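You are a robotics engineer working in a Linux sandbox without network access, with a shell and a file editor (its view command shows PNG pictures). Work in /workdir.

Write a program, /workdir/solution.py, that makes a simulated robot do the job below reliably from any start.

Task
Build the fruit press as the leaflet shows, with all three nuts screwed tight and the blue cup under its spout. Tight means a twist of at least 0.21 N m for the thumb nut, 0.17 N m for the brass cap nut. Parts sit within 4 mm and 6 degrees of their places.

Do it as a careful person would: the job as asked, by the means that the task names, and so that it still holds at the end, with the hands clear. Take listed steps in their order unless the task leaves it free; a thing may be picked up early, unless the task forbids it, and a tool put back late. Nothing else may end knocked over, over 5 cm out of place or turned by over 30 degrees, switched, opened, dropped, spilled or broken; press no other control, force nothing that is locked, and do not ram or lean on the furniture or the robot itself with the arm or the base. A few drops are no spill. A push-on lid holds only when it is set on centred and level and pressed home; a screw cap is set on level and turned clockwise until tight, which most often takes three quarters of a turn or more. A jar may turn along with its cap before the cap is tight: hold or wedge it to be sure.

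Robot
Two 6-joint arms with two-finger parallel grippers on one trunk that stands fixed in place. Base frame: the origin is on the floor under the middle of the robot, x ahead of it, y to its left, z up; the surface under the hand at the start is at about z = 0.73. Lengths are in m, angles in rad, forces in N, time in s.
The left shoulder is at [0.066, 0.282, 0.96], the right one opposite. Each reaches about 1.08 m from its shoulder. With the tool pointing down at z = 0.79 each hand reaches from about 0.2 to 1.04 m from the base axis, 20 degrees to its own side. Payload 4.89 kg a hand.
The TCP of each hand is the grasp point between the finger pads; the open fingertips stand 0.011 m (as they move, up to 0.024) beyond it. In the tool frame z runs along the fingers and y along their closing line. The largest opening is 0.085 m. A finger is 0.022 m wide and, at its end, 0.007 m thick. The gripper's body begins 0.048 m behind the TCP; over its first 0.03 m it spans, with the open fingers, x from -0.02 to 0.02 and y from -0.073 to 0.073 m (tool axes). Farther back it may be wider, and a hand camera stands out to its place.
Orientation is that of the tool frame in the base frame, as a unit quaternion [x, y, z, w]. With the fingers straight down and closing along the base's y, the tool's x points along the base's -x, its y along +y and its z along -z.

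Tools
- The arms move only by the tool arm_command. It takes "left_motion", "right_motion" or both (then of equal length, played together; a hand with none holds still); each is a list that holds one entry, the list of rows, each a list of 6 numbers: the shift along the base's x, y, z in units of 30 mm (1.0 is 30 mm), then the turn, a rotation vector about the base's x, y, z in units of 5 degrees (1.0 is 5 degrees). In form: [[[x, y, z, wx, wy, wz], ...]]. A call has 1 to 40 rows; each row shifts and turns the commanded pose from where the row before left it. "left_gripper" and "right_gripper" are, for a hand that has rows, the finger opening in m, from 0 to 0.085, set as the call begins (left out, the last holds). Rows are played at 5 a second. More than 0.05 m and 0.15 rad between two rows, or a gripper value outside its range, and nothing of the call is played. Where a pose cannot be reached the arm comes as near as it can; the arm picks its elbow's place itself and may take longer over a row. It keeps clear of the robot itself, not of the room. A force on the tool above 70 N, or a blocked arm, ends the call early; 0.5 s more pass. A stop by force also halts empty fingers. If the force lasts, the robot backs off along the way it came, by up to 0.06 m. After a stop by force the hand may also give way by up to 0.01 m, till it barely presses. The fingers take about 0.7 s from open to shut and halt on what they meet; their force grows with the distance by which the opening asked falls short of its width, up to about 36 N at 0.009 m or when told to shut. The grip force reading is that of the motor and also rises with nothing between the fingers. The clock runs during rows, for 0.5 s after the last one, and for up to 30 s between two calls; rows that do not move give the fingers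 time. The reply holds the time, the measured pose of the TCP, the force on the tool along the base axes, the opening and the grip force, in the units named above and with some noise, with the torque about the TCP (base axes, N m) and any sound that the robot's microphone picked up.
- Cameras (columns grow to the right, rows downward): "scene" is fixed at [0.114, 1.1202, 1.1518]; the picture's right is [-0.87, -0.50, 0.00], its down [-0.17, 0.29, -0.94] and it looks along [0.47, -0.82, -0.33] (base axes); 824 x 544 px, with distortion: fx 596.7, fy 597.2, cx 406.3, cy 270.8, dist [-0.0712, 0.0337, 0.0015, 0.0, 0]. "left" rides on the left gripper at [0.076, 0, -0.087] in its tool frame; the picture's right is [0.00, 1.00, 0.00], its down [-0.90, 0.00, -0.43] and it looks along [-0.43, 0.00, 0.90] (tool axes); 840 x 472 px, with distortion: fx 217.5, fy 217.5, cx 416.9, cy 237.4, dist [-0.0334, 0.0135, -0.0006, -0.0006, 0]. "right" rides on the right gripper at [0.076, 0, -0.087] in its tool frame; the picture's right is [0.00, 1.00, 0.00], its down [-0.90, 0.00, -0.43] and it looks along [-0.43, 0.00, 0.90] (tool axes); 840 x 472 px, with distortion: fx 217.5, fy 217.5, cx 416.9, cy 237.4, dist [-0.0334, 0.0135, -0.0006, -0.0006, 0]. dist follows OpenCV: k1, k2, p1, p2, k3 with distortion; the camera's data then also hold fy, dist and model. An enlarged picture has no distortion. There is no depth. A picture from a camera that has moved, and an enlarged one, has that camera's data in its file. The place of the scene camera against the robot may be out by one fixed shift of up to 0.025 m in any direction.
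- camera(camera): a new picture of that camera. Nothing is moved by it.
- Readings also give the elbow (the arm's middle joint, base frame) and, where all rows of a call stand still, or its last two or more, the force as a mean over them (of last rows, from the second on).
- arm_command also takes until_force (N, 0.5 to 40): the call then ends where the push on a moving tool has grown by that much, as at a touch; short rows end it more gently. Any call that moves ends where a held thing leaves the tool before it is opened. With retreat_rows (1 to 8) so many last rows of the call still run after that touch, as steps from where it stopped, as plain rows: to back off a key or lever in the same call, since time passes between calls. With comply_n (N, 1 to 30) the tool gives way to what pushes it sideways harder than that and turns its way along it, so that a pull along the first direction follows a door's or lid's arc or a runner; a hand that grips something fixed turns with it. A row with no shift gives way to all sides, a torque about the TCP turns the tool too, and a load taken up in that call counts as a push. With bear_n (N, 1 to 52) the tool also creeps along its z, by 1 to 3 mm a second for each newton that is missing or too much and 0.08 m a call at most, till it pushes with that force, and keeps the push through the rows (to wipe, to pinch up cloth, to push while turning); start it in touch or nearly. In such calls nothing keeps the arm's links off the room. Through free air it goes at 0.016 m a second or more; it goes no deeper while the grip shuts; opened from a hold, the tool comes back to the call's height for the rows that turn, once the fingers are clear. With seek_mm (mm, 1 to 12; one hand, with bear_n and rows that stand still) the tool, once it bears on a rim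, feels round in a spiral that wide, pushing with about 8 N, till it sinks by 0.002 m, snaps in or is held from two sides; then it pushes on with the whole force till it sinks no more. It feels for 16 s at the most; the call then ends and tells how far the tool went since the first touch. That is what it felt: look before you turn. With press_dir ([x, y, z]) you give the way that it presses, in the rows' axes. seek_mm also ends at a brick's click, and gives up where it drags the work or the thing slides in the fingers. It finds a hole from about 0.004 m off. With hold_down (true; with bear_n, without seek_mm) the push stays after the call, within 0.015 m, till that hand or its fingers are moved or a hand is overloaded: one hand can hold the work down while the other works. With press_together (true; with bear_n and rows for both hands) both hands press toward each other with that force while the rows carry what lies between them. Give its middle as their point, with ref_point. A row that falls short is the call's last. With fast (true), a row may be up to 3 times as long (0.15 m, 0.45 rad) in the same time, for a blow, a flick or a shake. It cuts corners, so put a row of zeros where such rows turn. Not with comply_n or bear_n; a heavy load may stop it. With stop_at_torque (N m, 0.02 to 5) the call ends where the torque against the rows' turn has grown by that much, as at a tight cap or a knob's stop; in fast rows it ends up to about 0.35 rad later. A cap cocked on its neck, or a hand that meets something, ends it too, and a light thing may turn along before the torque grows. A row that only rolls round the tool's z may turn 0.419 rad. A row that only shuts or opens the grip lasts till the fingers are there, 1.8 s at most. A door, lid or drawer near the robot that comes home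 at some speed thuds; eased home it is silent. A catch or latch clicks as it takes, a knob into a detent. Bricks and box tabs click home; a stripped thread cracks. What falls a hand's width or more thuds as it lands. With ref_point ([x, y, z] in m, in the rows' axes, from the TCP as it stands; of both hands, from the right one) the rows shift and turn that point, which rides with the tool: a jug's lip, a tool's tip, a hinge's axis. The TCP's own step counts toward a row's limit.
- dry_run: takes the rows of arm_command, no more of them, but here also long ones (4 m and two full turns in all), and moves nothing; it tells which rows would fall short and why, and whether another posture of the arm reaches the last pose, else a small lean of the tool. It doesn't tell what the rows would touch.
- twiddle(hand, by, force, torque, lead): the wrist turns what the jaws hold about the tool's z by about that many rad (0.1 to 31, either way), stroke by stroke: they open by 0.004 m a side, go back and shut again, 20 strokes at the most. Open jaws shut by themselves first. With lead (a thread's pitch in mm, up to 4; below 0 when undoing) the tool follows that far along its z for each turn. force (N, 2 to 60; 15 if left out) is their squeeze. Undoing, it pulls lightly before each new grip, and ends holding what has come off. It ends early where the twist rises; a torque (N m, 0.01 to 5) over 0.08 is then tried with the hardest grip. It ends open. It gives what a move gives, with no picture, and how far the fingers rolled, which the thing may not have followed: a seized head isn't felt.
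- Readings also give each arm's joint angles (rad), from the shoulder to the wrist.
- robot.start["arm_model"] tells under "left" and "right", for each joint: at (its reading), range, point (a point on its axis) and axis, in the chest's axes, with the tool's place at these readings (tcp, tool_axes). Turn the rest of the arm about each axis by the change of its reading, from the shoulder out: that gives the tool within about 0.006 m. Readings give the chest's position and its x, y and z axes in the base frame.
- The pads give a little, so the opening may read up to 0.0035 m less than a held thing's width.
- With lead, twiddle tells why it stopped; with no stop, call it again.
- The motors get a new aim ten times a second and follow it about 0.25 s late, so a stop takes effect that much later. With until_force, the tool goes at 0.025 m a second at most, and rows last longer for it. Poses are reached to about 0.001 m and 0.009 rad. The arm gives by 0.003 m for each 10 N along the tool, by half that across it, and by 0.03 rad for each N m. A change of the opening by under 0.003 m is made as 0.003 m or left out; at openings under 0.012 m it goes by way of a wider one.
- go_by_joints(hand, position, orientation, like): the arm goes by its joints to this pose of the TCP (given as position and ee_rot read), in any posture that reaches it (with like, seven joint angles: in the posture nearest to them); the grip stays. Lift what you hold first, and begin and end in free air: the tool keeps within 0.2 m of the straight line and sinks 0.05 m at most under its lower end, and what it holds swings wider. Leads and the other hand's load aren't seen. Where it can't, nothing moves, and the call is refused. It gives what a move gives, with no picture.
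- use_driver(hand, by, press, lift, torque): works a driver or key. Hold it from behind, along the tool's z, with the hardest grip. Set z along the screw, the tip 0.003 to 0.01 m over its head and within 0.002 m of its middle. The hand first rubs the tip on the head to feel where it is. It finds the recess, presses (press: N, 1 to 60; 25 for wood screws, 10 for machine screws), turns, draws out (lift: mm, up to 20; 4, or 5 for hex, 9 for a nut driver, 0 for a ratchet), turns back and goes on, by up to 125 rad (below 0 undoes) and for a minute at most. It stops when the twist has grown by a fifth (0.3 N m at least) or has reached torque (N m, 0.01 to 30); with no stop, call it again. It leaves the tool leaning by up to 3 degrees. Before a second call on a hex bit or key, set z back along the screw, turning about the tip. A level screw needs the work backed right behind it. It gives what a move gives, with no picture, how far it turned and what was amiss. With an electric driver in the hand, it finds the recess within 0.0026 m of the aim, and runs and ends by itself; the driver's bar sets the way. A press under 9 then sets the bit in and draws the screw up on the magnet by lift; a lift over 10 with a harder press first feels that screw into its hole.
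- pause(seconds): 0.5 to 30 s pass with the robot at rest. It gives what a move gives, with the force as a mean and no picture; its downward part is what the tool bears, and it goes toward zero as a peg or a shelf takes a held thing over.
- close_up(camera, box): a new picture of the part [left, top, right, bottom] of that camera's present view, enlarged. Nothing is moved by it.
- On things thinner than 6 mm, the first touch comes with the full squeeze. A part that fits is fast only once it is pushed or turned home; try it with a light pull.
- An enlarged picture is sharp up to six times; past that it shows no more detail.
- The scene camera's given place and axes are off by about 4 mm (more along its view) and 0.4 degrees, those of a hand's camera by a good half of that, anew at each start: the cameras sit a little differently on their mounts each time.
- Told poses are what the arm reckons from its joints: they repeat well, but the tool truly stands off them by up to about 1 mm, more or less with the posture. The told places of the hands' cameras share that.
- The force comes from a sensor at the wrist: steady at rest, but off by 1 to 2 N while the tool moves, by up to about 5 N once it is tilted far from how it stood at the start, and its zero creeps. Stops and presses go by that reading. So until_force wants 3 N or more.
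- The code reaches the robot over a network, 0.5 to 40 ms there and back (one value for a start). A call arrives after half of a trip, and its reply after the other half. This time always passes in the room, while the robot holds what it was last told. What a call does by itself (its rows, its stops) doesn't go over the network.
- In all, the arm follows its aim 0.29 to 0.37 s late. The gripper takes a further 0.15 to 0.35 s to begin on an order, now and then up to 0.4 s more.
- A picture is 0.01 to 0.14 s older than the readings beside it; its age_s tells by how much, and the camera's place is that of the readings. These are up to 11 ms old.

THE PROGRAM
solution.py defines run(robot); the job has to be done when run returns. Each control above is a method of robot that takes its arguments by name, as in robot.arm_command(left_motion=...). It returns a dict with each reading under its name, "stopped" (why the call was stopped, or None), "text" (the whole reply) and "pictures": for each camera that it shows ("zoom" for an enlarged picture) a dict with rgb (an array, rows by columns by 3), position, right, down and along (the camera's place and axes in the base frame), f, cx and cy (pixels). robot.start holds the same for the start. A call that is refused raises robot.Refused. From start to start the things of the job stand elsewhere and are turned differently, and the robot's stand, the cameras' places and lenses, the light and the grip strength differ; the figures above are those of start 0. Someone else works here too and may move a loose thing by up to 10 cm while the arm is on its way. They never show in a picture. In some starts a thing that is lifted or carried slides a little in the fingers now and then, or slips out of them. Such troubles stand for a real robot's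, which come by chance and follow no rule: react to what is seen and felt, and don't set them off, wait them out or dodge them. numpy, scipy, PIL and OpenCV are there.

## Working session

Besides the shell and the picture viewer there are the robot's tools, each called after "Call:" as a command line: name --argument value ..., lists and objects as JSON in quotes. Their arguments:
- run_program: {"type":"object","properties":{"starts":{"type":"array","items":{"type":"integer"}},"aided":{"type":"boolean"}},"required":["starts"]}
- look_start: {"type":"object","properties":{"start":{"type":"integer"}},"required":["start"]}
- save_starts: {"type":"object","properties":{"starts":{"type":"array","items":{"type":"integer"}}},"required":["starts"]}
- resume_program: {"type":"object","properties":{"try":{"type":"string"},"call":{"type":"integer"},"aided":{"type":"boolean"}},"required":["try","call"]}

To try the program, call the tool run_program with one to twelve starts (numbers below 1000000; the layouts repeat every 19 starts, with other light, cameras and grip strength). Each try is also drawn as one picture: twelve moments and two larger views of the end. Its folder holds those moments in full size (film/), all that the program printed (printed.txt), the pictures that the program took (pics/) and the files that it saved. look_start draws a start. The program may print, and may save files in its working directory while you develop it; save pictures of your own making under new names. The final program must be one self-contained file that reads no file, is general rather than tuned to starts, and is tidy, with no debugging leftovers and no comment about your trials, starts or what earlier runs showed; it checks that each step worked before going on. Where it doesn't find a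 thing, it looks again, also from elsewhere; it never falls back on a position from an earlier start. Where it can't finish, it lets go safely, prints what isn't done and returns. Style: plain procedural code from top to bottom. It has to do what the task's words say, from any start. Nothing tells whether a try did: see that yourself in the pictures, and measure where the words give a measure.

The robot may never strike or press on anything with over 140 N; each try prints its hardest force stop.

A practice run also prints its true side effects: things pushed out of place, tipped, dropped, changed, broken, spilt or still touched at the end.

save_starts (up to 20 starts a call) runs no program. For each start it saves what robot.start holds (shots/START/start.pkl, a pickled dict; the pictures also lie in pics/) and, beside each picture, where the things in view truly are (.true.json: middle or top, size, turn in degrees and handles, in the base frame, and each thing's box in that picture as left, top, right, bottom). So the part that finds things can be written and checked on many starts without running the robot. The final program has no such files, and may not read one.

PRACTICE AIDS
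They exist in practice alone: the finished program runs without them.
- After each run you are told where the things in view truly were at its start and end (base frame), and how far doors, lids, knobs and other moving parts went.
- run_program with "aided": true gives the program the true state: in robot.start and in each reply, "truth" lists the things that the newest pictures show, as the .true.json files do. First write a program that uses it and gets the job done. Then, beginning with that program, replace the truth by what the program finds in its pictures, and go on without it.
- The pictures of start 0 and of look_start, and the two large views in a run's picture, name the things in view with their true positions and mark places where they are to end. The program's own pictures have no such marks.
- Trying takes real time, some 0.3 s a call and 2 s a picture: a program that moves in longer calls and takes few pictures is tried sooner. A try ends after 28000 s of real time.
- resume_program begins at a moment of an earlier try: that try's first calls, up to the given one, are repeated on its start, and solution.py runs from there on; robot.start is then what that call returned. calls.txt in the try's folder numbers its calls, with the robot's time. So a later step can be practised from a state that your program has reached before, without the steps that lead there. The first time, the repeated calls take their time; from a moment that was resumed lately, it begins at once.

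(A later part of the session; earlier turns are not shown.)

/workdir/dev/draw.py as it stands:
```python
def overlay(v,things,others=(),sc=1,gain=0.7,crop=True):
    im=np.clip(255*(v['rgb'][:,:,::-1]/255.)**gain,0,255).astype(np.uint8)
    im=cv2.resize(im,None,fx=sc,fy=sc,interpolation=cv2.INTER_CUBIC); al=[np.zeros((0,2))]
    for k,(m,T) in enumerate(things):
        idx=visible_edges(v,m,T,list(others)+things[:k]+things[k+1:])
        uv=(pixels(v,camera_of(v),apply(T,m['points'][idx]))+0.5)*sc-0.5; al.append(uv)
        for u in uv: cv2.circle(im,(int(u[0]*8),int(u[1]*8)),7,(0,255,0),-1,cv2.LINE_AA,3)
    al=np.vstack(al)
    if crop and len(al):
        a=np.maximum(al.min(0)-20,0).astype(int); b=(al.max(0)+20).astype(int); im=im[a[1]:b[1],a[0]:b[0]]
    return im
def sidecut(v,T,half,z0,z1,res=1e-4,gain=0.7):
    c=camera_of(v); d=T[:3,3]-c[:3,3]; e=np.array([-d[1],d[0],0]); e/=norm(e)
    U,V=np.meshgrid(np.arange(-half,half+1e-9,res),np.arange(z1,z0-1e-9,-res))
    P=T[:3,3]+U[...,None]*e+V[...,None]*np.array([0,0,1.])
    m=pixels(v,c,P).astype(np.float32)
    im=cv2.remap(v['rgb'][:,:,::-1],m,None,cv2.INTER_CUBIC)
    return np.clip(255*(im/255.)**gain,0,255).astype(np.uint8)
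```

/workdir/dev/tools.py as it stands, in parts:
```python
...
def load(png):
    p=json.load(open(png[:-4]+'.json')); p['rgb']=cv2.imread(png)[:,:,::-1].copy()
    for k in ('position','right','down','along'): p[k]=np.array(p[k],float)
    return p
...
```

Call:
run_program --starts '[101,102,103,104,105,106,107,108,109,110,111,112]' --aided false

```text
start 101: the program ran to its end; ended at 1350 s after 512 calls; force stops 0; side effects: none; picture: runs/060_start101/film.png
truly, at the start (base frame, m): fruit press stand middle [0.615, 0.201, 0.846], turned -90.0 degrees; tasting cup middle [0.447, 0.489, 0.762], turned 84.0 degrees; juice pan middle [0.662, 0.583, 0.746], turned -90.0 degrees; basket floor middle [0.492, 0.603, 0.745], turned -90.0 degrees; wooden stave middle [0.471, -0.031, 0.779], turned -93.0 degrees; wooden stave middle [0.468, -0.087, 0.779], turned -93.0 degrees; wooden stave middle [0.465, -0.143, 0.779], turned -93.0 degrees; wooden stave middle [0.462, -0.199, 0.779], turned -93.0 degrees; wooden stave middle [0.459, -0.255, 0.779], turned -93.0 degrees; wooden stave middle [0.541, -0.035, 0.779], turned -93.0 degrees; wooden stave middle [0.538, -0.091, 0.779], turned -93.0 degrees; wooden stave middle [0.535, -0.147, 0.779], turned -93.0 degrees; wooden stave middle [0.532, -0.203, 0.779], turned -93.0 degrees; wooden stave middle [0.529, -0.259, 0.779], turned -93.0 degrees; basket hoop middle [0.565, 0.427, 0.745], turned -90.0 degrees; press plunger middle [0.707, 0.42, 0.78], turned -90.0 degrees
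truly, at the end (base frame, m): fruit press stand middle [0.615, 0.201, 0.846], turned -90.0 degrees; tasting cup middle [0.49, 0.201, 0.757], turned 54.0 degrees; juice pan middle [0.594, 0.201, 0.811], turned -91.0 degrees; basket floor middle [0.616, 0.201, 0.814], turned 161.0 degrees; wooden stave middle [0.666, 0.199, 0.853], turned -92.0 degrees; wooden stave middle [0.656, 0.17, 0.853], turned 53.0 degrees; wooden stave middle [0.631, 0.154, 0.853], turned 16.0 degrees; wooden stave middle [0.602, 0.248, 0.853], turned 17.0 degrees; wooden stave middle [0.575, 0.172, 0.853], turned -54.0 degrees; wooden stave middle [0.657, 0.229, 0.853], turned -55.0 degrees; wooden stave middle [0.632, 0.247, 0.853], turned -19.0 degrees; wooden stave middle [0.6, 0.154, 0.853], turned -18.0 degrees; wooden stave middle [0.577, 0.231, 0.853], turned 53.0 degrees; wooden stave middle [0.566, 0.202, 0.853], turned -90.0 degrees; basket hoop middle [0.616, 0.202, 0.891], turned -160.0 degrees; press plunger middle [0.617, 0.199, 0.87], turned -120.0 degrees
The press is built.

start 102: the program ran to its end; ended at 1355 s after 494 calls; force stops 0; side effects: none; picture: runs/060_start102/film.png
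truly, at the start (base frame, m): fruit press stand middle [0.558, 0.148, 0.846], turned 158.0 degrees; tasting cup middle [0.398, 0.422, 0.762], turned -16.0 degrees; juice pan middle [0.612, 0.533, 0.746], turned -90.0 degrees; basket floor middle [0.442, 0.553, 0.745], turned -90.0 degrees; wooden stave middle [0.428, -0.06, 0.779], turned -93.0 degrees; wooden stave middle [0.425, -0.116, 0.779], turned -93.0 degrees; wooden stave middle [0.422, -0.172, 0.779], turned -93.0 degrees; wooden stave middle [0.419, -0.228, 0.779], turned -93.0 degrees; wooden stave middle [0.416, -0.284, 0.779], turned -93.0 degrees; wooden stave middle [0.498, -0.064, 0.779], turned -93.0 degrees; wooden stave middle [0.495, -0.12, 0.779], turned -93.0 degrees; wooden stave middle [0.492, -0.176, 0.779], turned -93.0 degrees; wooden stave middle [0.489, -0.231, 0.779], turned -93.0 degrees; wooden stave middle [0.486, -0.287, 0.779], turned -93.0 degrees; basket hoop middle [0.515, 0.377, 0.745], turned -90.0 degrees; press plunger middle [0.675, 0.355, 0.78], turned 116.0 degrees
truly, at the end (base frame, m): fruit press stand middle [0.558, 0.148, 0.846], turned 158.0 degrees; tasting cup middle [0.605, 0.264, 0.757], turned 22.0 degrees; juice pan middle [0.566, 0.168, 0.811], turned 159.0 degrees; basket floor middle [0.559, 0.148, 0.814], turned -165.0 degrees; wooden stave middle [0.54, 0.101, 0.853], turned -21.0 degrees; wooden stave middle [0.517, 0.12, 0.853], turned -57.0 degrees; wooden stave middle [0.597, 0.117, 0.853], turned 52.0 degrees; wooden stave middle [0.521, 0.179, 0.853], turned 51.0 degrees; wooden stave middle [0.546, 0.196, 0.853], turned 15.0 degrees; wooden stave middle [0.572, 0.099, 0.853], turned 16.0 degrees; wooden stave middle [0.509, 0.15, 0.853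], turned -93.0 degrees; wooden stave middle [0.609, 0.145, 0.853], turned -92.0 degrees; wooden stave middle [0.601, 0.175, 0.853], turned -57.0 degrees; wooden stave middle [0.577, 0.195, 0.853], turned -21.0 degrees; basket hoop middle [0.558, 0.148, 0.891], turned -125.0 degrees; press plunger middle [0.559, 0.148, 0.87], turned 94.0 degrees
Setback: the floor is not where it should be.
The press is built.

start 103: the program ran to its end; ended at 1520 s after 567 calls; force stops 0; side effects: none; picture: runs/060_start103/film.png
truly, at the start (base frame, m): fruit press stand middle [0.503, 0.244, 0.846], turned 161.0 degrees; tasting cup middle [0.365, 0.45, 0.762], turned -90.0 degrees; juice pan middle [0.562, 0.633, 0.746], turned -90.0 degrees; basket floor middle [0.392, 0.653, 0.745], turned -90.0 degrees; wooden stave middle [0.38, 0.03, 0.779], turned -95.0 degrees; wooden stave middle [0.375, -0.026, 0.779], turned -95.0 degrees; wooden stave middle [0.371, -0.082, 0.779], turned -95.0 degrees; wooden stave middle [0.366, -0.138, 0.779], turned -95.0 degrees; wooden stave middle [0.362, -0.194, 0.779], turned -95.0 degrees; wooden stave middle [0.449, 0.024, 0.779], turned -95.0 degrees; wooden stave middle [0.445, -0.032, 0.779], turned -95.0 degrees; wooden stave middle [0.441, -0.087, 0.779], turned -95.0 degrees; wooden stave middle [0.436, -0.143, 0.779], turned -95.0 degrees; wooden stave middle [0.432, -0.199, 0.779], turned -95.0 degrees; basket hoop middle [0.465, 0.477, 0.745], turned -90.0 degrees; press plunger middle [0.607, 0.47, 0.78], turned -90.0 degrees
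truly, at the end (base frame, m): fruit press stand middle [0.503, 0.244, 0.846], turned 161.0 degrees; tasting cup middle [0.544, 0.362, 0.757], turned -49.0 degrees; juice pan middle [0.51, 0.263, 0.811], turned 160.0 degrees; basket floor middle [0.504, 0.243, 0.814], turned -163.0 degrees; wooden stave middle [0.488, 0.197, 0.853], turned -19.0 degrees; wooden stave middle [0.463, 0.215, 0.853], turned -54.0 degrees; wooden stave middle [0.453, 0.244, 0.853], turned -91.0 degrees; wooden stave middle [0.464, 0.273, 0.853], turned 53.0 degrees; wooden stave middle [0.489, 0.29, 0.853], turned 17.0 degrees; wooden stave middle [0.518, 0.196, 0.853], turned 16.0 degrees; wooden stave middle [0.543, 0.213, 0.853], turned 52.0 degrees; wooden stave middle [0.554, 0.241, 0.853], turned -92.0 degrees; wooden stave middle [0.545, 0.271, 0.853], turned -55.0 degrees; wooden stave middle [0.52, 0.29, 0.853], turned -19.0 degrees; basket hoop middle [0.504, 0.245, 0.891], turned -126.0 degrees; press plunger middle [0.502, 0.243, 0.87], turned -107.0 degrees
Setback: the pan is not in the fingers any more.
Setback: the hoop is not in the fingers any more.
Setback: the crossbar is not in the fingers any more.
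The press is built.

start 104: the program ran to its end; ended at 1388 s after 562 calls; force stops 0; side effects: none; picture: runs/060_start104/film.png
truly, at the start (base frame, m): fruit press stand middle [0.504, 0.317, 0.846], turned 166.0 degrees; tasting cup middle [0.349, 0.565, 0.762], turned 172.0 degrees; juice pan middle [0.562, 0.683, 0.746], turned -90.0 degrees; basket floor middle [0.392, 0.703, 0.745], turned -90.0 degrees; wooden stave middle [0.369, 0.099, 0.779], turned -92.0 degrees; wooden stave middle [0.367, 0.043, 0.779], turned -92.0 degrees; wooden stave middle [0.365, -0.013, 0.779], turned -92.0 degrees; wooden stave middle [0.362, -0.069, 0.779], turned -92.0 degrees; wooden stave middle [0.36, -0.125, 0.779], turned -92.0 degrees; wooden stave middle [0.439, 0.096, 0.779], turned -92.0 degrees; wooden stave middle [0.437, 0.04, 0.779], turned -92.0 degrees; wooden stave middle [0.435, -0.016, 0.779], turned -92.0 degrees; wooden stave middle [0.432, -0.072, 0.779], turned -92.0 degrees; wooden stave middle [0.43, -0.128, 0.779], turned -92.0 degrees; basket hoop middle [0.465, 0.527, 0.745], turned -90.0 degrees; press plunger middle [0.607, 0.52, 0.78], turned -90.0 degrees
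truly, at the end (base frame, m): fruit press stand middle [0.501, 0.305, 0.846], turned 166.0 degrees; tasting cup middle [0.531, 0.428, 0.757], turned -156.0 degrees; juice pan middle [0.506, 0.326, 0.811], turned 167.0 degrees; basket floor middle [0.502, 0.305, 0.814], turned -156.0 degrees; wooden stave middle [0.492, 0.256, 0.853], turned -12.0 degrees; wooden stave middle [0.466, 0.271, 0.853], turned -48.0 degrees; wooden stave middle [0.453, 0.299, 0.853], turned -84.0 degrees; wooden stave middle [0.459, 0.329, 0.853], turned 60.0 degrees; wooden stave middle [0.482, 0.35, 0.853], turned 24.0 degrees; wooden stave middle [0.522, 0.26, 0.853], turned 24.0 degrees; wooden stave middle [0.544, 0.28, 0.853], turned 60.0 degrees; wooden stave middle [0.551, 0.31, 0.853], turned -84.0 degrees; wooden stave middle [0.539, 0.338, 0.853], turned -48.0 degrees; wooden stave middle [0.512, 0.354, 0.853], turned -12.0 degrees; basket hoop middle [0.501, 0.307, 0.891], turned -112.0 degrees; press plunger middle [0.501, 0.306, 0.87], turned -119.0 degrees
Setback: the thumb nut needs another grip.
The press is built.

start 105: the program ran to its end; ended at 1306 s after 476 calls; force stops 0; side effects: none; picture: runs/060_start105/film.png
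truly, at the start (base frame, m): fruit press stand middle [0.472, 0.144, 0.846], turned -158.0 degrees; tasting cup middle [0.395, 0.397, 0.762], turned -95.0 degrees; juice pan middle [0.609, 0.561, 0.746], turned -95.0 degrees; basket floor middle [0.441, 0.597, 0.745], turned -95.0 degrees; wooden stave middle [0.42, -0.053, 0.779], turned -90.0 degrees; wooden stave middle [0.42, -0.109, 0.779], turned -90.0 degrees; wooden stave middle [0.42, -0.165, 0.779], turned -90.0 degrees; wooden stave middle [0.42, -0.221, 0.779], turned -90.0 degrees; wooden stave middle [0.42, -0.277, 0.779], turned -90.0 degrees; wooden stave middle [0.49, -0.053, 0.779], turned -90.0 degrees; wooden stave middle [0.49, -0.109, 0.779], turned -90.0 degrees; wooden stave middle [0.49, -0.165, 0.779], turned -90.0 degrees; wooden stave middle [0.49, -0.221, 0.779], turned -90.0 degrees; wooden stave middle [0.49, -0.277, 0.779], turned -90.0 degrees; basket hoop middle [0.498, 0.415, 0.745], turned -95.0 degrees; press plunger middle [0.615, 0.413, 0.78], turned -95.0 degrees
truly, at the end (base frame, m): fruit press stand middle [0.471, 0.145, 0.846], turned -158.0 degrees; tasting cup middle [0.425, 0.261, 0.757], turned -179.0 degrees; juice pan middle [0.464, 0.164, 0.811], turned -158.0 degrees; basket floor middle [0.473, 0.144, 0.814], turned -123.0 degrees; wooden stave middle [0.49, 0.098, 0.853], turned 21.0 degrees; wooden stave middle [0.514, 0.118, 0.853], turned 57.0 degrees; wooden stave middle [0.522, 0.147, 0.853], turned -87.0 degrees; wooden stave middle [0.422, 0.141, 0.853], turned -87.0 degrees; wooden stave middle [0.43, 0.17, 0.853], turned 57.0 degrees; wooden stave middle [0.461, 0.097, 0.853], turned -15.0 degrees; wooden stave middle [0.434, 0.112, 0.853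], turned -50.0 degrees; wooden stave middle [0.511, 0.176, 0.853], turned -51.0 degrees; wooden stave middle [0.485, 0.192, 0.853], turned -14.0 degrees; wooden stave middle [0.454, 0.19, 0.853], turned 21.0 degrees; basket hoop middle [0.472, 0.145, 0.891], turned -140.0 degrees; press plunger middle [0.472, 0.143, 0.87], turned -133.0 degrees
The press is built.

start 106: the program ran to its end; ended at 1398 s after 533 calls; force stops 0; side effects: none; picture: runs/060_start106/film.png
truly, at the start (base frame, m): fruit press stand middle [0.544, 0.188, 0.846], turned -16.0 degrees; tasting cup middle [0.398, 0.485, 0.762], turned -119.0 degrees; juice pan middle [0.613, 0.586, 0.746], turned -92.0 degrees; basket floor middle [0.443, 0.612, 0.745], turned -92.0 degrees; wooden stave middle [0.42, -0.003, 0.779], turned -90.0 degrees; wooden stave middle [0.42, -0.059, 0.779], turned -90.0 degrees; wooden stave middle [0.42, -0.115, 0.779], turned -90.0 degrees; wooden stave middle [0.42, -0.171, 0.779], turned -90.0 degrees; wooden stave middle [0.42, -0.227, 0.779], turned -90.0 degrees; wooden stave middle [0.49, -0.003, 0.779], turned -90.0 degrees; wooden stave middle [0.49, -0.059, 0.779], turned -90.0 degrees; wooden stave middle [0.49, -0.115, 0.779], turned -90.0 degrees; wooden stave middle [0.49, -0.171, 0.779], turned -90.0 degrees; wooden stave middle [0.49, -0.227, 0.779], turned -90.0 degrees; basket hoop middle [0.51, 0.433, 0.745], turned -92.0 degrees; press plunger middle [0.661, 0.418, 0.78], turned 84.0 degrees
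truly, at the end (base frame, m): fruit press stand middle [0.546, 0.195, 0.846], turned -16.0 degrees; tasting cup middle [0.511, 0.074, 0.757], turned 105.0 degrees; juice pan middle [0.54, 0.174, 0.811], turned -17.0 degrees; basket floor middle [0.547, 0.195, 0.814], turned -126.0 degrees; wooden stave middle [0.563, 0.242, 0.853], turned -18.0 degrees; wooden stave middle [0.588, 0.224, 0.853], turned -55.0 degrees; wooden stave middle [0.506, 0.224, 0.853], turned 54.0 degrees; wooden stave middle [0.587, 0.165, 0.853], turned 53.0 degrees; wooden stave middle [0.561, 0.148, 0.853], turned 20.0 degrees; wooden stave middle [0.532, 0.242, 0.853], turned 18.0 degrees; wooden stave middle [0.597, 0.194, 0.853], turned -91.0 degrees; wooden stave middle [0.497, 0.194, 0.853], turned -90.0 degrees; wooden stave middle [0.507, 0.165, 0.853], turned -53.0 degrees; wooden stave middle [0.532, 0.147, 0.853], turned -17.0 degrees; basket hoop middle [0.547, 0.196, 0.891], turned -127.0 degrees; press plunger middle [0.548, 0.194, 0.87], turned 53.0 degrees
Setback: the thumb nut needs another grip.
The press is built.

start 107: the program ran to its end; ended at 1285 s after 480 calls; force stops 0; side effects: none; picture: runs/060_start107/film.png
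truly, at the start (base frame, m): fruit press stand middle [0.494, 0.248, 0.846], turned -86.0 degrees; tasting cup middle [0.359, 0.455, 0.762], turned -90.0 degrees; juice pan middle [0.555, 0.639, 0.746], turned -90.0 degrees; basket floor middle [0.385, 0.658, 0.745], turned -90.0 degrees; wooden stave middle [0.37, 0.047, 0.779], turned -90.0 degrees; wooden stave middle [0.37, -0.009, 0.779], turned -90.0 degrees; wooden stave middle [0.37, -0.065, 0.779], turned -90.0 degrees; wooden stave middle [0.37, -0.121, 0.779], turned -90.0 degrees; wooden stave middle [0.37, -0.177, 0.779], turned -90.0 degrees; wooden stave middle [0.44, 0.047, 0.779], turned -90.0 degrees; wooden stave middle [0.44, -0.009, 0.779], turned -90.0 degrees; wooden stave middle [0.44, -0.065, 0.779], turned -90.0 degrees; wooden stave middle [0.44, -0.121, 0.779], turned -90.0 degrees; wooden stave middle [0.44, -0.177, 0.779], turned -90.0 degrees; basket hoop middle [0.458, 0.482, 0.745], turned -90.0 degrees; press plunger middle [0.6, 0.476, 0.78], turned -90.0 degrees
truly, at the end (base frame, m): fruit press stand middle [0.495, 0.248, 0.846], turned -86.0 degrees; tasting cup middle [0.37, 0.24, 0.757], turned -116.0 degrees; juice pan middle [0.474, 0.247, 0.811], turned -86.0 degrees; basket floor middle [0.496, 0.248, 0.814], turned 130.0 degrees; wooden stave middle [0.543, 0.251, 0.853], turned -86.0 degrees; wooden stave middle [0.536, 0.222, 0.853], turned 58.0 degrees; wooden stave middle [0.508, 0.296, 0.853], turned -15.0 degrees; wooden stave middle [0.484, 0.199, 0.853], turned -15.0 degrees; wooden stave middle [0.458, 0.216, 0.853], turned -51.0 degrees; wooden stave middle [0.533, 0.279, 0.853], turned -50.0 degrees; wooden stave middle [0.514, 0.202, 0.853], turned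 22.0 degrees; wooden stave middle [0.478, 0.294, 0.853], turned 21.0 degrees; wooden stave middle [0.454, 0.275, 0.853], turned 57.0 degrees; wooden stave middle [0.445, 0.244, 0.853], turned -86.0 degrees; basket hoop middle [0.493, 0.249, 0.891], turned -171.0 degrees; press plunger middle [0.496, 0.249, 0.87], turned -116.0 degrees
Setback: the cap nut needs another grip.
The press is built.

start 108: the program ran to its end; ended at 1462 s after 533 calls; force stops 0; side effects: none; picture: runs/060_start108/film.png
truly, at the start (base frame, m): fruit press stand middle [0.523, 0.27, 0.846], turned -170.0 degrees; tasting cup middle [0.404, 0.473, 0.762], turned -89.0 degrees; juice pan middle [0.597, 0.66, 0.746], turned -89.0 degrees; basket floor middle [0.427, 0.676, 0.745], turned -89.0 degrees; wooden stave middle [0.419, 0.0, 0.779], turned -90.0 degrees; wooden stave middle [0.419, -0.056, 0.779], turned -90.0 degrees; wooden stave middle [0.419, -0.112, 0.779], turned -90.0 degrees; wooden stave middle [0.419, -0.168, 0.779], turned -90.0 degrees; wooden stave middle [0.419, -0.224, 0.779], turned -90.0 degrees; wooden stave middle [0.489, 0.001, 0.779], turned -90.0 degrees; wooden stave middle [0.489, -0.055, 0.779], turned -90.0 degrees; wooden stave middle [0.489, -0.111, 0.779], turned -90.0 degrees; wooden stave middle [0.489, -0.167, 0.779], turned -90.0 degrees; wooden stave middle [0.489, -0.223, 0.779], turned -90.0 degrees; basket hoop middle [0.503, 0.502, 0.745], turned -89.0 degrees; press plunger middle [0.65, 0.509, 0.78], turned -95.0 degrees
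truly, at the end (base frame, m): fruit press stand middle [0.523, 0.27, 0.846], turned -170.0 degrees; tasting cup middle [0.502, 0.393, 0.757], turned -19.0 degrees; juice pan middle [0.52, 0.29, 0.811], turned -171.0 degrees; basket floor middle [0.524, 0.269, 0.814], turned -135.0 degrees; wooden stave middle [0.532, 0.219, 0.853], turned 10.0 degrees; wooden stave middle [0.502, 0.224, 0.853], turned -25.0 degrees; wooden stave middle [0.573, 0.261, 0.853], turned 82.0 degrees; wooden stave middle [0.475, 0.277, 0.853], turned 81.0 degrees; wooden stave middle [0.489, 0.304, 0.853], turned 45.0 degrees; wooden stave middle [0.56, 0.234, 0.853], turned 46.0 degrees; wooden stave middle [0.479, 0.246, 0.853], turned -62.0 degrees; wooden stave middle [0.568, 0.292, 0.853], turned -63.0 degrees; wooden stave middle [0.547, 0.314, 0.853], turned -27.0 degrees; wooden stave middle [0.516, 0.319, 0.853], turned 9.0 degrees; basket hoop middle [0.523, 0.269, 0.891], turned -107.0 degrees; press plunger middle [0.523, 0.269, 0.87], turned -116.0 degrees
Setback: the stave is not in the fingers any more.
The press is built.

start 109: the program ran to its end; ended at 1558 s after 624 calls; force stops 0; side effects: none; picture: runs/060_start109/film.png
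truly, at the start (base frame, m): fruit press stand middle [0.417, 0.189, 0.846], turned -3.0 degrees; tasting cup middle [0.351, 0.359, 0.762], turned -92.0 degrees; juice pan middle [0.555, 0.535, 0.746], turned -92.0 degrees; basket floor middle [0.385, 0.561, 0.745], turned -92.0 degrees; wooden stave middle [0.377, -0.027, 0.779], turned -91.0 degrees; wooden stave middle [0.376, -0.083, 0.779], turned -91.0 degrees; wooden stave middle [0.375, -0.139, 0.779], turned -91.0 degrees; wooden stave middle [0.374, -0.195, 0.779], turned -91.0 degrees; wooden stave middle [0.373, -0.251, 0.779], turned -91.0 degrees; wooden stave middle [0.447, -0.028, 0.779], turned -91.0 degrees; wooden stave middle [0.446, -0.084, 0.779], turned -91.0 degrees; wooden stave middle [0.445, -0.14, 0.779], turned -91.0 degrees; wooden stave middle [0.444, -0.196, 0.779], turned -91.0 degrees; wooden stave middle [0.443, -0.252, 0.779], turned -91.0 degrees; basket hoop middle [0.452, 0.382, 0.745], turned -92.0 degrees; press plunger middle [0.594, 0.37, 0.78], turned -92.0 degrees
truly, at the end (base frame, m): fruit press stand middle [0.417, 0.189, 0.846], turned -3.0 degrees; tasting cup middle [0.41, 0.064, 0.757], turned 160.0 degrees; juice pan middle [0.416, 0.169, 0.811], turned -4.0 degrees; basket floor middle [0.418, 0.191, 0.814], turned -112.0 degrees; wooden stave middle [0.422, 0.24, 0.853], turned -5.0 degrees; wooden stave middle [0.392, 0.233, 0.853], turned 31.0 degrees; wooden stave middle [0.372, 0.21, 0.853], turned 67.0 degrees; wooden stave middle [0.464, 0.172, 0.853], turned 69.0 degrees; wooden stave middle [0.445, 0.148, 0.853], turned 33.0 degrees; wooden stave middle [0.451, 0.229, 0.853], turned -40.0 degrees; wooden stave middle [0.467, 0.202, 0.853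], turned -77.0 degrees; wooden stave middle [0.369, 0.179, 0.853], turned -76.0 degrees; wooden stave middle [0.385, 0.153, 0.853], turned -41.0 degrees; wooden stave middle [0.414, 0.142, 0.853], turned -6.0 degrees; basket hoop middle [0.417, 0.191, 0.891], turned -125.0 degrees; press plunger middle [0.417, 0.188, 0.87], turned -125.0 degrees
Setback: the hoop has not come to rest in its place.
Setback: the hoop has not come to rest in its place.
Setback: the hoop has not come to rest in its place.
Setback: the plunger is not where it should be.
Setback: the thumb nut needs another grip.
The press is built.

start 110: the program ran to its end; ended at 2138 s after 1055 calls; force stops 0; side effects: none; picture: runs/060_start110/film.png
truly, at the start (base frame, m): fruit press stand middle [0.514, 0.254, 0.846], turned -90.0 degrees; tasting cup middle [0.356, 0.478, 0.762], turned -88.0 degrees; juice pan middle [0.546, 0.668, 0.746], turned -88.0 degrees; basket floor middle [0.376, 0.682, 0.745], turned -88.0 degrees; wooden stave middle [0.382, 0.048, 0.779], turned -94.0 degrees; wooden stave middle [0.378, -0.008, 0.779], turned -94.0 degrees; wooden stave middle [0.375, -0.064, 0.779], turned -94.0 degrees; wooden stave middle [0.371, -0.119, 0.779], turned -94.0 degrees; wooden stave middle [0.368, -0.175, 0.779], turned -94.0 degrees; wooden stave middle [0.452, 0.044, 0.779], turned -94.0 degrees; wooden stave middle [0.448, -0.012, 0.779], turned -94.0 degrees; wooden stave middle [0.445, -0.068, 0.779], turned -94.0 degrees; wooden stave middle [0.441, -0.124, 0.779], turned -94.0 degrees; wooden stave middle [0.437, -0.18, 0.779], turned -94.0 degrees; basket hoop middle [0.455, 0.509, 0.745], turned -88.0 degrees; press plunger middle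 [0.597, 0.507, 0.78], turned -88.0 degrees
truly, at the end (base frame, m): fruit press stand middle [0.514, 0.254, 0.846], turned -90.0 degrees; tasting cup middle [0.39, 0.254, 0.757], turned -117.0 degrees; juice pan middle [0.493, 0.255, 0.811], turned -91.0 degrees; basket floor middle [0.514, 0.254, 0.814], turned 124.0 degrees; wooden stave middle [0.564, 0.252, 0.853], turned -92.0 degrees; wooden stave middle [0.553, 0.223, 0.853], turned 52.0 degrees; wooden stave middle [0.532, 0.243, 0.829], turned -4.0 degrees; wooden stave middle [0.496, 0.209, 0.853], turned -21.0 degrees; wooden stave middle [0.473, 0.227, 0.853], turned -56.0 degrees; wooden stave middle [0.556, 0.282, 0.853], turned -57.0 degrees; wooden stave middle [0.531, 0.301, 0.853], turned -20.0 degrees; wooden stave middle [0.501, 0.303, 0.853], turned 16.0 degrees; wooden stave middle [0.476, 0.285, 0.853], turned 52.0 degrees; wooden stave middle [0.465, 0.256, 0.853], turned -92.0 degrees; basket hoop middle [0.517, 0.255, 0.891], turned 164.0 degrees; press plunger middle [0.547, 0.545, 0.78], turned 123.0 degrees
Setback: the hoop is not where it should be.
Setback: the plunger does not go down to its place.
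Setback: the plunger is not where it should be.
Setback: the plunger does not go down to its place.
Setback: the plunger does not go down to its place.
Setback: the plunger does not go down to its place.
Setback: the plunger does not go down to its place.
Setback: the plunger does not go down to its place.
Setback: the plunger does not go down to its place.
Setback: the plunger does not go down to its place.
Not done: fitting the plunger, fitting the crossbar, fitting the thumb nut, fitting the thumb nut, fitting the handwheel, fitting the cap nut, checking the cup

start 111: the program ran to its end; ended at 1329 s after 510 calls; force stops 0; side effects: none; picture: runs/060_start111/film.png
truly, at the start (base frame, m): fruit press stand middle [0.543, 0.247, 0.846], turned 86.0 degrees; tasting cup middle [0.447, 0.468, 0.762], turned -90.0 degrees; juice pan middle [0.645, 0.65, 0.746], turned -90.0 degrees; basket floor middle [0.475, 0.671, 0.745], turned -90.0 degrees; wooden stave middle [0.47, 0.047, 0.779], turned -90.0 degrees; wooden stave middle [0.47, -0.009, 0.779], turned -90.0 degrees; wooden stave middle [0.47, -0.065, 0.779], turned -90.0 degrees; wooden stave middle [0.47, -0.121, 0.779], turned -90.0 degrees; wooden stave middle [0.47, -0.177, 0.779], turned -90.0 degrees; wooden stave middle [0.54, 0.047, 0.779], turned -90.0 degrees; wooden stave middle [0.54, -0.009, 0.779], turned -90.0 degrees; wooden stave middle [0.54, -0.065, 0.779], turned -90.0 degrees; wooden stave middle [0.54, -0.121, 0.779], turned -90.0 degrees; wooden stave middle [0.54, -0.177, 0.779], turned -90.0 degrees; basket hoop middle [0.547, 0.494, 0.745], turned -90.0 degrees; press plunger middle [0.689, 0.486, 0.78], turned -90.0 degrees
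truly, at the end (base frame, m): fruit press stand middle [0.543, 0.247, 0.846], turned 86.0 degrees; tasting cup middle [0.668, 0.239, 0.757], turned -125.0 degrees; juice pan middle [0.565, 0.245, 0.811], turned 85.0 degrees; basket floor middle [0.545, 0.247, 0.814], turned 121.0 degrees; wooden stave middle [0.496, 0.251, 0.853], turned 86.0 degrees; wooden stave middle [0.507, 0.279, 0.853], turned 50.0 degrees; wooden stave middle [0.533, 0.296, 0.853], turned 13.0 degrees; wooden stave middle [0.557, 0.199, 0.853], turned 13.0 degrees; wooden stave middle [0.587, 0.273, 0.853], turned -59.0 degrees; wooden stave middle [0.503, 0.221, 0.853], turned 122.0 degrees; wooden stave middle [0.527, 0.201, 0.853], turned -22.0 degrees; wooden stave middle [0.565, 0.292, 0.853], turned -23.0 degrees; wooden stave middle [0.581, 0.213, 0.853], turned 49.0 degrees; wooden stave middle [0.595, 0.242, 0.853], turned 85.0 degrees; basket hoop middle [0.547, 0.249, 0.892], turned -71.0 degrees; press plunger middle [0.545, 0.247, 0.87], turned -105.0 degrees
The press is built.

start 112: the program ran to its end; ended at 1491 s after 588 calls; force stops 0; side effects: none; picture: runs/060_start112/film.png
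truly, at the start (base frame, m): fruit press stand middle [0.53, 0.25, 0.846], turned -92.0 degrees; tasting cup middle [0.406, 0.487, 0.762], turned -6.0 degrees; juice pan middle [0.606, 0.657, 0.746], turned -86.0 degrees; basket floor middle [0.435, 0.663, 0.745], turned -86.0 degrees; wooden stave middle [0.42, 0.047, 0.779], turned -90.0 degrees; wooden stave middle [0.42, -0.009, 0.779], turned -90.0 degrees; wooden stave middle [0.42, -0.065, 0.779], turned -90.0 degrees; wooden stave middle [0.42, -0.121, 0.779], turned -90.0 degrees; wooden stave middle [0.42, -0.177, 0.779], turned -90.0 degrees; wooden stave middle [0.49, 0.047, 0.779], turned -90.0 degrees; wooden stave middle [0.49, -0.009, 0.779], turned -90.0 degrees; wooden stave middle [0.49, -0.065, 0.779], turned -90.0 degrees; wooden stave middle [0.49, -0.121, 0.779], turned -90.0 degrees; wooden stave middle [0.49, -0.177, 0.779], turned -90.0 degrees; basket hoop middle [0.521, 0.494, 0.745], turned -86.0 degrees; press plunger middle [0.664, 0.498, 0.78], turned -86.0 degrees
truly, at the end (base frame, m): fruit press stand middle [0.53, 0.25, 0.846], turned -92.0 degrees; tasting cup middle [0.405, 0.255, 0.757], turned -38.0 degrees; juice pan middle [0.509, 0.251, 0.811], turned -91.0 degrees; basket floor middle [0.53, 0.25, 0.814], turned -54.0 degrees; wooden stave middle [0.58, 0.25, 0.853], turned -91.0 degrees; wooden stave middle [0.57, 0.22, 0.853], turned 54.0 degrees; wooden stave middle [0.545, 0.203, 0.853], turned 18.0 degrees; wooden stave middle [0.515, 0.203, 0.853], turned -19.0 degrees; wooden stave middle [0.49, 0.221, 0.853], turned -54.0 degrees; wooden stave middle [0.578, 0.285, 0.848], turned 126.0 degrees; wooden stave middle [0.546, 0.297, 0.853], turned -18.0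 degrees; wooden stave middle [0.514, 0.297, 0.853], turned 19.0 degrees; wooden stave middle [0.491, 0.279, 0.853], turned 54.0 degrees; wooden stave middle [0.481, 0.25, 0.853], turned -90.0 degrees; basket hoop middle [0.533, 0.25, 0.891], turned -57.0 degrees; press plunger middle [0.531, 0.25, 0.87], turned -103.0 degrees
Setback: the hoop has not come to rest in its place.
Setback: the hoop has not come to rest in its place.
Setback: the hoop has not come to rest in its place.
The press is built.
```

```bash
cd /workdir; cat dev/hooks.py dev/x_steps.py; cat dev/mont.py; ls runs/060_start110/pics | head -20; ls runs/060_start110/pics | wc -l
```

```text
# ================= dev hooks
import pickle as _pk, time as _time, os as _os, json as _json, traceback as _tb
_LOG = open('log.txt', 'w', buffering=1)
_N = [0]
_T0 = _time.time()
def note(*a):
    if a and isinstance(a[0], str) and a[0] in ('  identified', '== slide'):
        a = a[:-1]
    t = ' '.join(str(np.round(x, 2) if isinstance(x, (float, np.floating, np.ndarray)) else x) for x in a)
    _LOG.write(' ' + t.strip() if t.startswith('      resid') else '\n' + t); _LOG.flush()
def _mm(A, B):
    return '[%.1f %.1f %.1f | %.1f %.1f %.1f]' % tuple(np.r_[(B - A)[:3, 3] * 1000, np.degrees(turn_between(A, B))])
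_call = call
class Overtime(BaseException): pass
_LIMIT = _json.load(open('/workdir/dev/cfg.json')).get('limit', 5400)
def call(control, **a):
    if _time.time() - _T0 > _LIMIT: raise Overtime()
    r = _call(control, **a); _N[0] += 1
    if control not in ('close_up', 'camera'):
        h = a.get('hand') or ('left' if 'left_motion' in a else 'right')
        o = {k: (round(v, 4) if isinstance(v, float) else v) for k, v in a.items() if 'motion' not in k}
        note('    #%d %.0fs %s %s n=%d' % (_N[0], r['time'], control[:3], h[0], len(a.get(h + '_motion', [[]])[0])), o or '', r[h + '_position'], 'F', r[h + '_wrist_force'], 'w', str(r[h + '_width']), str(r[h + '_gripper_force']), (r['stopped'] or '').replace('the force on the tool changed by as much as was asked', 'TOUCH').split('; the commanded')[0][:260],
             *[l for l in r['text'].split('\n') if 'sound' in l or 'hear' in l or (control == 'twiddle' and not l.startswith(('left_', 'right_', 'chest', 'time', 'left j', 'right j')))])
    return r
exec(open('/workdir/dev/draw.py').read())
def keep(tag, views, things, others=()):
    _os.makedirs('ov', exist_ok=True)
    for k, v in enumerate(views):
        cv2.imwrite('ov/%04d_%s_%d.jpg' % (_N[0], tag.replace(' ', ''), k), overlay(v, list(things), others, crop=False), [1, 85])
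def strip(v):
    return dict(v, blurred={}, fields={})

_identify = identify
def identify(views, name, places, guesses=()):
    t0 = _time.time(); res = _identify(views, name, places, guesses)
    _pk.dump(dict(name=name, places=places, guesses=list(guesses), views=[strip(x) for x in views], WORLD=dict(WORLD), LOST=dict(LOST), BUILT=dict(BUILT), HOME=dict(HOME), MOUNT=dict(MOUNT), BALANCE=dict(BALANCE), table=STATE['table'], truth=READINGS.get('truth'), res=res), open('id%04d.pkl' % _N[0], 'wb'))
    return res

_RECORDS = ('READINGS', 'AIM', 'BASE', 'LENS', 'BALANCE', 'CAMERA', 'MOUNT', 'WORLD', 'HELD', 'HOME', 'LOST', 'BUILT')
def _save(k):
    d = {n: globals()[n] for n in _RECORDS if n != 'READINGS'}; d['LENS'] = {h: strip(v) for h, v in LENS.items()}
    d['STATE'] = {a: b for a, b in STATE.items() if a != 'robot'}; d['N'] = _N[0]
    _pk.dump(d, open('state%s.pkl' % (k if isinstance(k, str) else '%02d' % k), 'wb'))
    if not isinstance(k, str): note('STEP', k, 'after call', _N[0], 'real', round(_time.time() - _T0))
_note = note
def note(*a):
    _note(*a)
    if a and isinstance(a[0], str) and a[0] == 'SETBACK': _save('S%d' % _N[0])
def run(robot):
    cfg = _json.load(open('/workdir/dev/cfg.json')); first = 0
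    try:
        if 'arm_model' in robot.start and robot.start['time'] < 0.1:
            begin(robot); assert persist(survey)
            for n, T in WORLD.items():
                if 'holder' not in n and n[:5] != 'stave': note(n, np.round(T[:3, 3], 4).tolist(), np.degrees(yaw_of(T)))
            note('table', STATE['table'] * 1000, *[_mm(np.eye(4), MOUNT[h]) for h in HANDS])
            _save('C'); assert persist(clear_cup_place)
        else:
            first = cfg['first']; d = _pk.load(open('/workdir/runs/%s/state%s.pkl' % (cfg['from'], cfg.get('state', '%02d' % first)), 'rb'))
            for n in _RECORDS[1:-1]: globals()[n].update(d.get(n, {}))
            BUILT.update(d['BUILT'] if isinstance(d['BUILT'], dict) else {n: {'pan': 'stand', 'cup': 'stand', 'floor': 'pan', 'crossbar': 'stand'}.get(n, 'floor' if kind_of(n) in ('stave', 'hoop', 'plunger') else 'crossbar') for n in d['BUILT']}); STATE.update(dict(wary=0.0, leftward=2, margin=0.002, dice=np.random.default_rng(0)), **d['STATE'], robot=robot); READINGS.update(robot.start); _N[0] = d['N']
            for h in HANDS:
                LENS[h].setdefault('fields', {}); LENS[h].setdefault('fresh', np.ones(LENS[h]['rgb'].shape[:2], np.uint8))
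                if norm((AIM[h] - tool(h))[:3, 3]) > 0.0015: AIM[h] = tool(h)
        if 'tray 1' not in WORLD: add_trays()
        exec(cfg.get('pre', ''), globals()); k = first - 1
        for k, step in list(enumerate(leaflet_steps()))[first:cfg['last'] + 1]:
            _save(k)
            if not persist(install, *step):
                note('GIVEUP', k, step[0]); print('GIVEUP', k)
                for hand in HANDS: withdraw(hand)
                return
        _save(k + 1)
        if cfg['last'] >= 19:
            note('DONE', persist(check_cup))
            for hand in HANDS: withdraw(hand)
        if cfg.get('post'): exec(open('/workdir/dev/' + cfg['post']).read(), globals())
    except (Exception, Overtime):
        note('FAIL', _tb.format_exc())

def add_trays():
    if 'tray 1' in WORLD: return
    R=WORLD['holder 2']@at(y=35); R=frame(np.r_[R[:2,3],STATE['table']],yaw_of(R))
    WORLD['tray 1']=R@at(y=91.3*np.sign(apply(inv(R),HOME['crossbar'][:3,3])[1]))
    P=HOME['pan']; WORLD['tray 0']=frame(np.r_[P[:2,3],STATE['table']],yaw_of(P))@at(67,-88.5,0,-0.8); HOME.update({n:WORLD[n] for n in ('tray 0','tray 1')})
import sys,cv2,numpy as np,glob
def mont(ims,cols,out='/workdir/m.png',scale=1):
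    h=max(i.shape[0] for i in ims); w=max(i.shape[1] for i in ims)
    ims=[cv2.copyMakeBorder(i,0,h-i.shape[0],0,w-i.shape[1],0) for i in ims]
    while len(ims)%cols: ims.append(ims[0]*0)
    m=np.vstack([np.hstack(ims[j:j+cols]) for j in range(0,len(ims),cols)])
    if scale!=1: m=cv2.resize(m,None,fx=scale,fy=scale,interpolation=cv2.INTER_AREA)
    cv2.imwrite(out,m)
if __name__=='__main__':
    cols=int(sys.argv[1]); scale=float(sys.argv[2])
    mont([cv2.imread(f) for f in sys.argv[3:]],cols,scale=scale)
000_left.json
000_left.png
000_right.json
000_right.png
000_scene.json
000_scene.png
011_zoom.json
011_zoom.png
012_zoom.json
012_zoom.png
015_zoom.json
015_zoom.png
016_zoom.json
016_zoom.png
018_zoom.json
018_zoom.png
019_zoom.json
019_zoom.png
022_zoom.json
022_zoom.png
806
```

View /workdir/runs/060_start112/film.png

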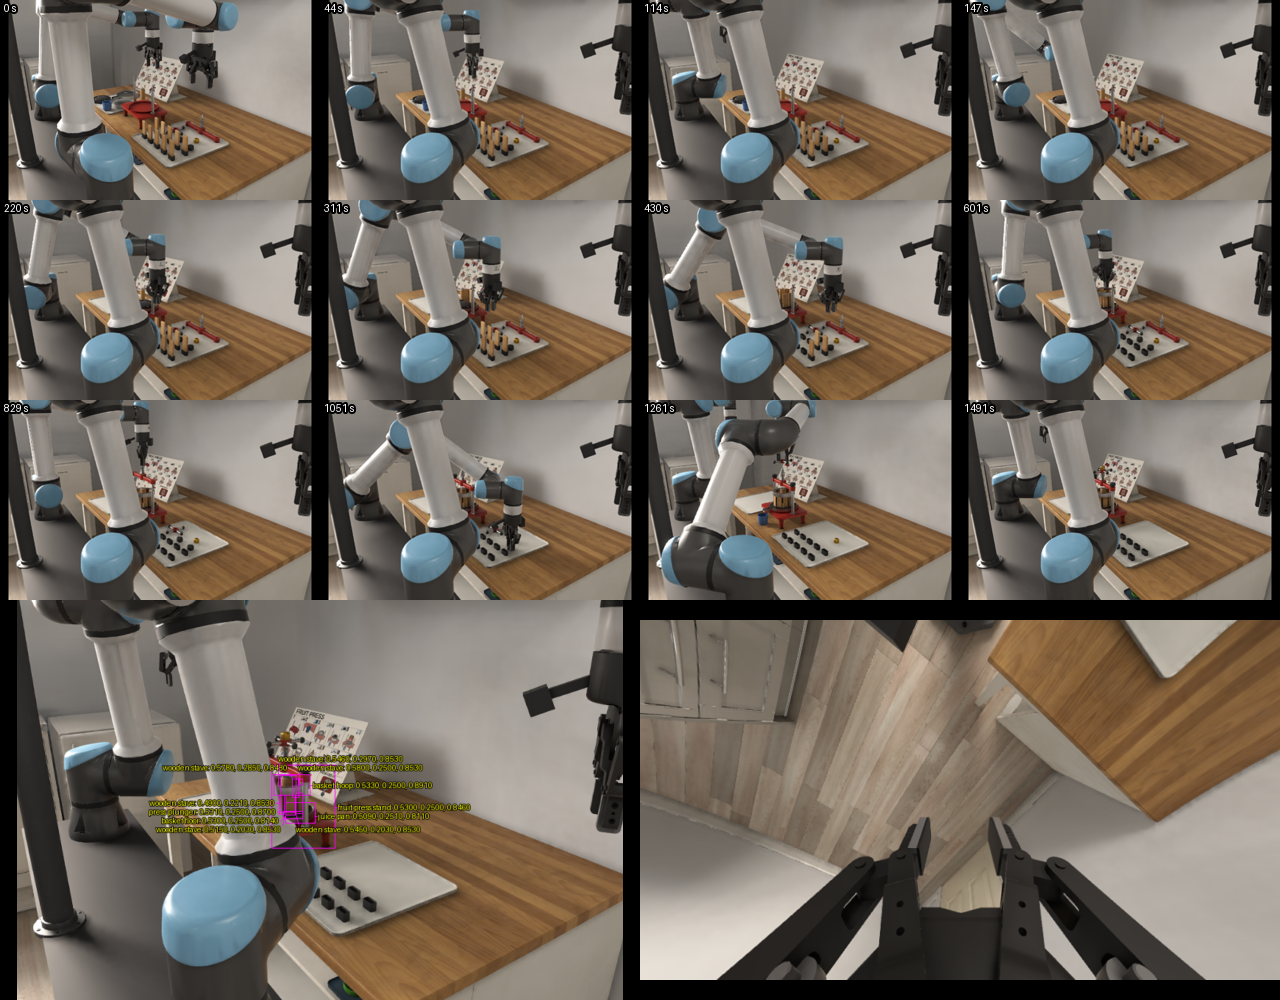

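```bash
cd /workdir; for s in 109 110 111 112; do echo == $s; python - <<EOF
import json,glob
out=[]
for f in sorted(glob.glob('runs/060_start$s/pics/*_zoom.json'),key=lambda f:int(f.split('/')[-1].split('_')[0])):
    n=int(f.split('/')[-1].split('_')[0])
    if 335<n<470:
        d=json.load(open(f)); p=d['position']; out.append('%d(%.2f,%.2f,%.2f)'%(n,*p))
print(' '.join(out))
EOF
done
```

```text
== 109
341(0.34,0.15,1.03) 343(0.34,0.22,1.08) 347(0.33,0.45,0.94) 349(0.36,0.39,0.89) 355(0.34,0.25,1.04) 356(0.34,0.25,1.04) 357(0.34,0.25,1.04) 363(0.35,0.25,1.05) 365(0.35,0.32,1.10) 372(0.39,0.20,1.06) 374(0.43,0.26,1.11) 379(0.39,0.22,1.06) 381(0.46,0.22,1.11) 387(0.42,0.23,1.05) 389(0.49,0.23,1.10) 394(0.42,0.23,1.05) 396(0.49,0.23,1.10) 399(0.39,0.19,1.09) 400(0.39,0.19,1.09) 402(0.39,0.26,1.14) 409(0.42,0.23,1.05) 411(0.49,0.23,1.10) 416(0.41,0.23,1.05) 418(0.48,0.23,1.10) 424(0.42,0.23,1.05) 426(0.49,0.22,1.10) 431(0.42,0.23,1.05) 433(0.49,0.22,1.10) 436(0.39,0.19,1.09) 437(0.39,0.19,1.09) 439(0.39,0.26,1.14) 446(0.42,0.23,1.05) 448(0.49,0.22,1.10) 453(0.42,0.23,1.05) 455(0.49,0.22,1.10) 460(0.42,0.23,1.05) 462(0.49,0.22,1.10) 468(0.42,0.23,1.05)
== 110
336(0.47,0.33,1.03) 337(0.47,0.33,1.03) 338(0.47,0.33,1.03) 345(0.47,0.33,1.03) 347(0.54,0.33,1.08) 350(0.38,0.49,0.94) 352(0.42,0.42,0.89) 359(0.43,0.28,1.04) 360(0.43,0.28,1.04) 361(0.43,0.28,1.04) 367(0.43,0.28,1.05) 369(0.48,0.32,1.10) 375(0.51,0.29,1.05) 377(0.57,0.31,1.10) 383(0.48,0.15,1.05) 385(0.42,0.17,1.10) 390(0.49,0.15,1.05) 392(0.42,0.16,1.10) 398(0.49,0.15,1.05) 400(0.42,0.16,1.10) 403(0.48,0.26,1.12) 405(0.45,0.35,1.12) 407(0.45,0.17,1.12) 410(0.48,0.48,1.12) 412(0.45,0.57,1.12) 414(0.45,0.39,1.12) 416(0.48,0.04,1.12) 418(0.45,0.13,1.12) 420(0.45,-0.05,1.12) 423(0.29,0.15,1.12) 425(0.26,0.24,1.12) 427(0.26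,0.06,1.12) 429(0.71,0.29,0.96) 431(0.77,0.36,1.11) 434(0.77,0.22,0.96) 436(0.31,0.28,0.96) 438(0.25,0.21,0.96) 440(0.25,0.35,0.96) 442(0.48,0.49,0.96) 444(0.41,0.55,0.96) 446(0.55,0.55,0.96) 448(0.48,0.01,0.96) 450(0.56,-0.05,0.96) 452(0.42,-0.05,0.96) 455(0.29,0.37,1.12) 457(0.26,0.46,1.12) 459(0.26,0.28,1.12) 461(0.68,0.15,1.12) 463(0.65,0.24,1.12) 465(0.65,0.06,1.12) 468(0.68,0.37,1.12)
== 111
336(0.55,0.34,1.03) 338(0.61,0.37,1.08) 340(0.61,-0.10,1.01) 342(0.54,-0.10,0.96) 349(0.59,0.17,1.03) 350(0.59,0.17,1.03) 351(0.59,0.17,1.03) 357(0.59,0.17,1.03) 359(0.52,0.17,1.08) 362(0.42,0.56,0.94) 365(0.45,0.50,0.89) 371(0.45,0.22,1.04) 372(0.45,0.22,1.04) 373(0.45,0.22,1.04) 379(0.45,0.22,1.05) 381(0.40,0.27,1.09) 388(0.50,0.24,1.05) 390(0.48,0.30,1.10) 393(0.60,0.53,1.01) 395(0.62,0.47,0.96) 401(0.47,0.25,1.10) 402(0.47,0.25,1.10) 403(0.47,0.25,1.10) 408(0.47,0.25,1.11) 409(0.47,0.25,1.11) 410(0.47,0.25,1.11) 416(0.49,0.25,1.12) 417(0.49,0.25,1.12) 418(0.49,0.25,1.12) 424(0.50,0.25,1.07) 426(0.50,0.32,1.12) 429(0.73,0.04,1.02) 431(0.68,-0.01,0.97) 438(0.49,0.30,1.17) 439(0.49,0.30,1.17) 440(0.49,0.30,1.17) 446(0.49,0.30,1.16) 448(0.55,0.35,1.21) 451(0.52,-0.00,0.94) 453(0.50,-0.07,0.89) 460(0.46,0.16,1.10) 461(0.46,0.16,1.10) 462(0.46,0.16,1.10) 467(0.46,0.16,1.10) 468(0.46,0.16,1.10) 469(0.46,0.16,1.10)
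== 112
336(0.49,0.33,1.03) 342(0.48,0.33,1.03) 344(0.55,0.33,1.08) 347(0.40,0.56,0.94) 349(0.43,0.50,0.89) 356(0.44,0.22,1.05) 357(0.44,0.22,1.05) 358(0.44,0.22,1.05) 364(0.44,0.22,1.05) 366(0.39,0.27,1.10) 372(0.52,0.23,1.04) 374(0.46,0.26,1.09) 380(0.49,0.26,1.05) 382(0.51,0.33,1.10) 387(0.49,0.24,1.05) 389(0.48,0.31,1.10) 395(0.50,0.26,1.04) 397(0.47,0.32,1.09) 400(0.50,0.25,1.09) 401(0.50,0.25,1.09) 403(0.50,0.32,1.14) 409(0.43,0.20,1.05) 411(0.40,0.26,1.10) 417(0.50,0.25,1.04) 419(0.47,0.31,1.09) 424(0.43,0.20,1.05) 426(0.40,0.26,1.10) 431(0.51,0.24,1.04) 433(0.48,0.30,1.09) 437(0.50,0.25,1.09) 438(0.50,0.25,1.09) 440(0.50,0.32,1.14) 446(0.43,0.20,1.05) 448(0.40,0.26,1.10) 453(0.50,0.25,1.04) 455(0.47,0.31,1.09) 461(0.43,0.20,1.05) 463(0.40,0.26,1.10) 468(0.55,0.32,1.04)
```

```bash
cd /workdir; P=runs/060_start112/pics; python dev/mont.py 3 0.6 $(for n in 356 357 358 364 366 372 374 380 382 387 389 395 397 401 403; do echo $P/${n}_zoom.png; done)
```

```text
(no output)
```

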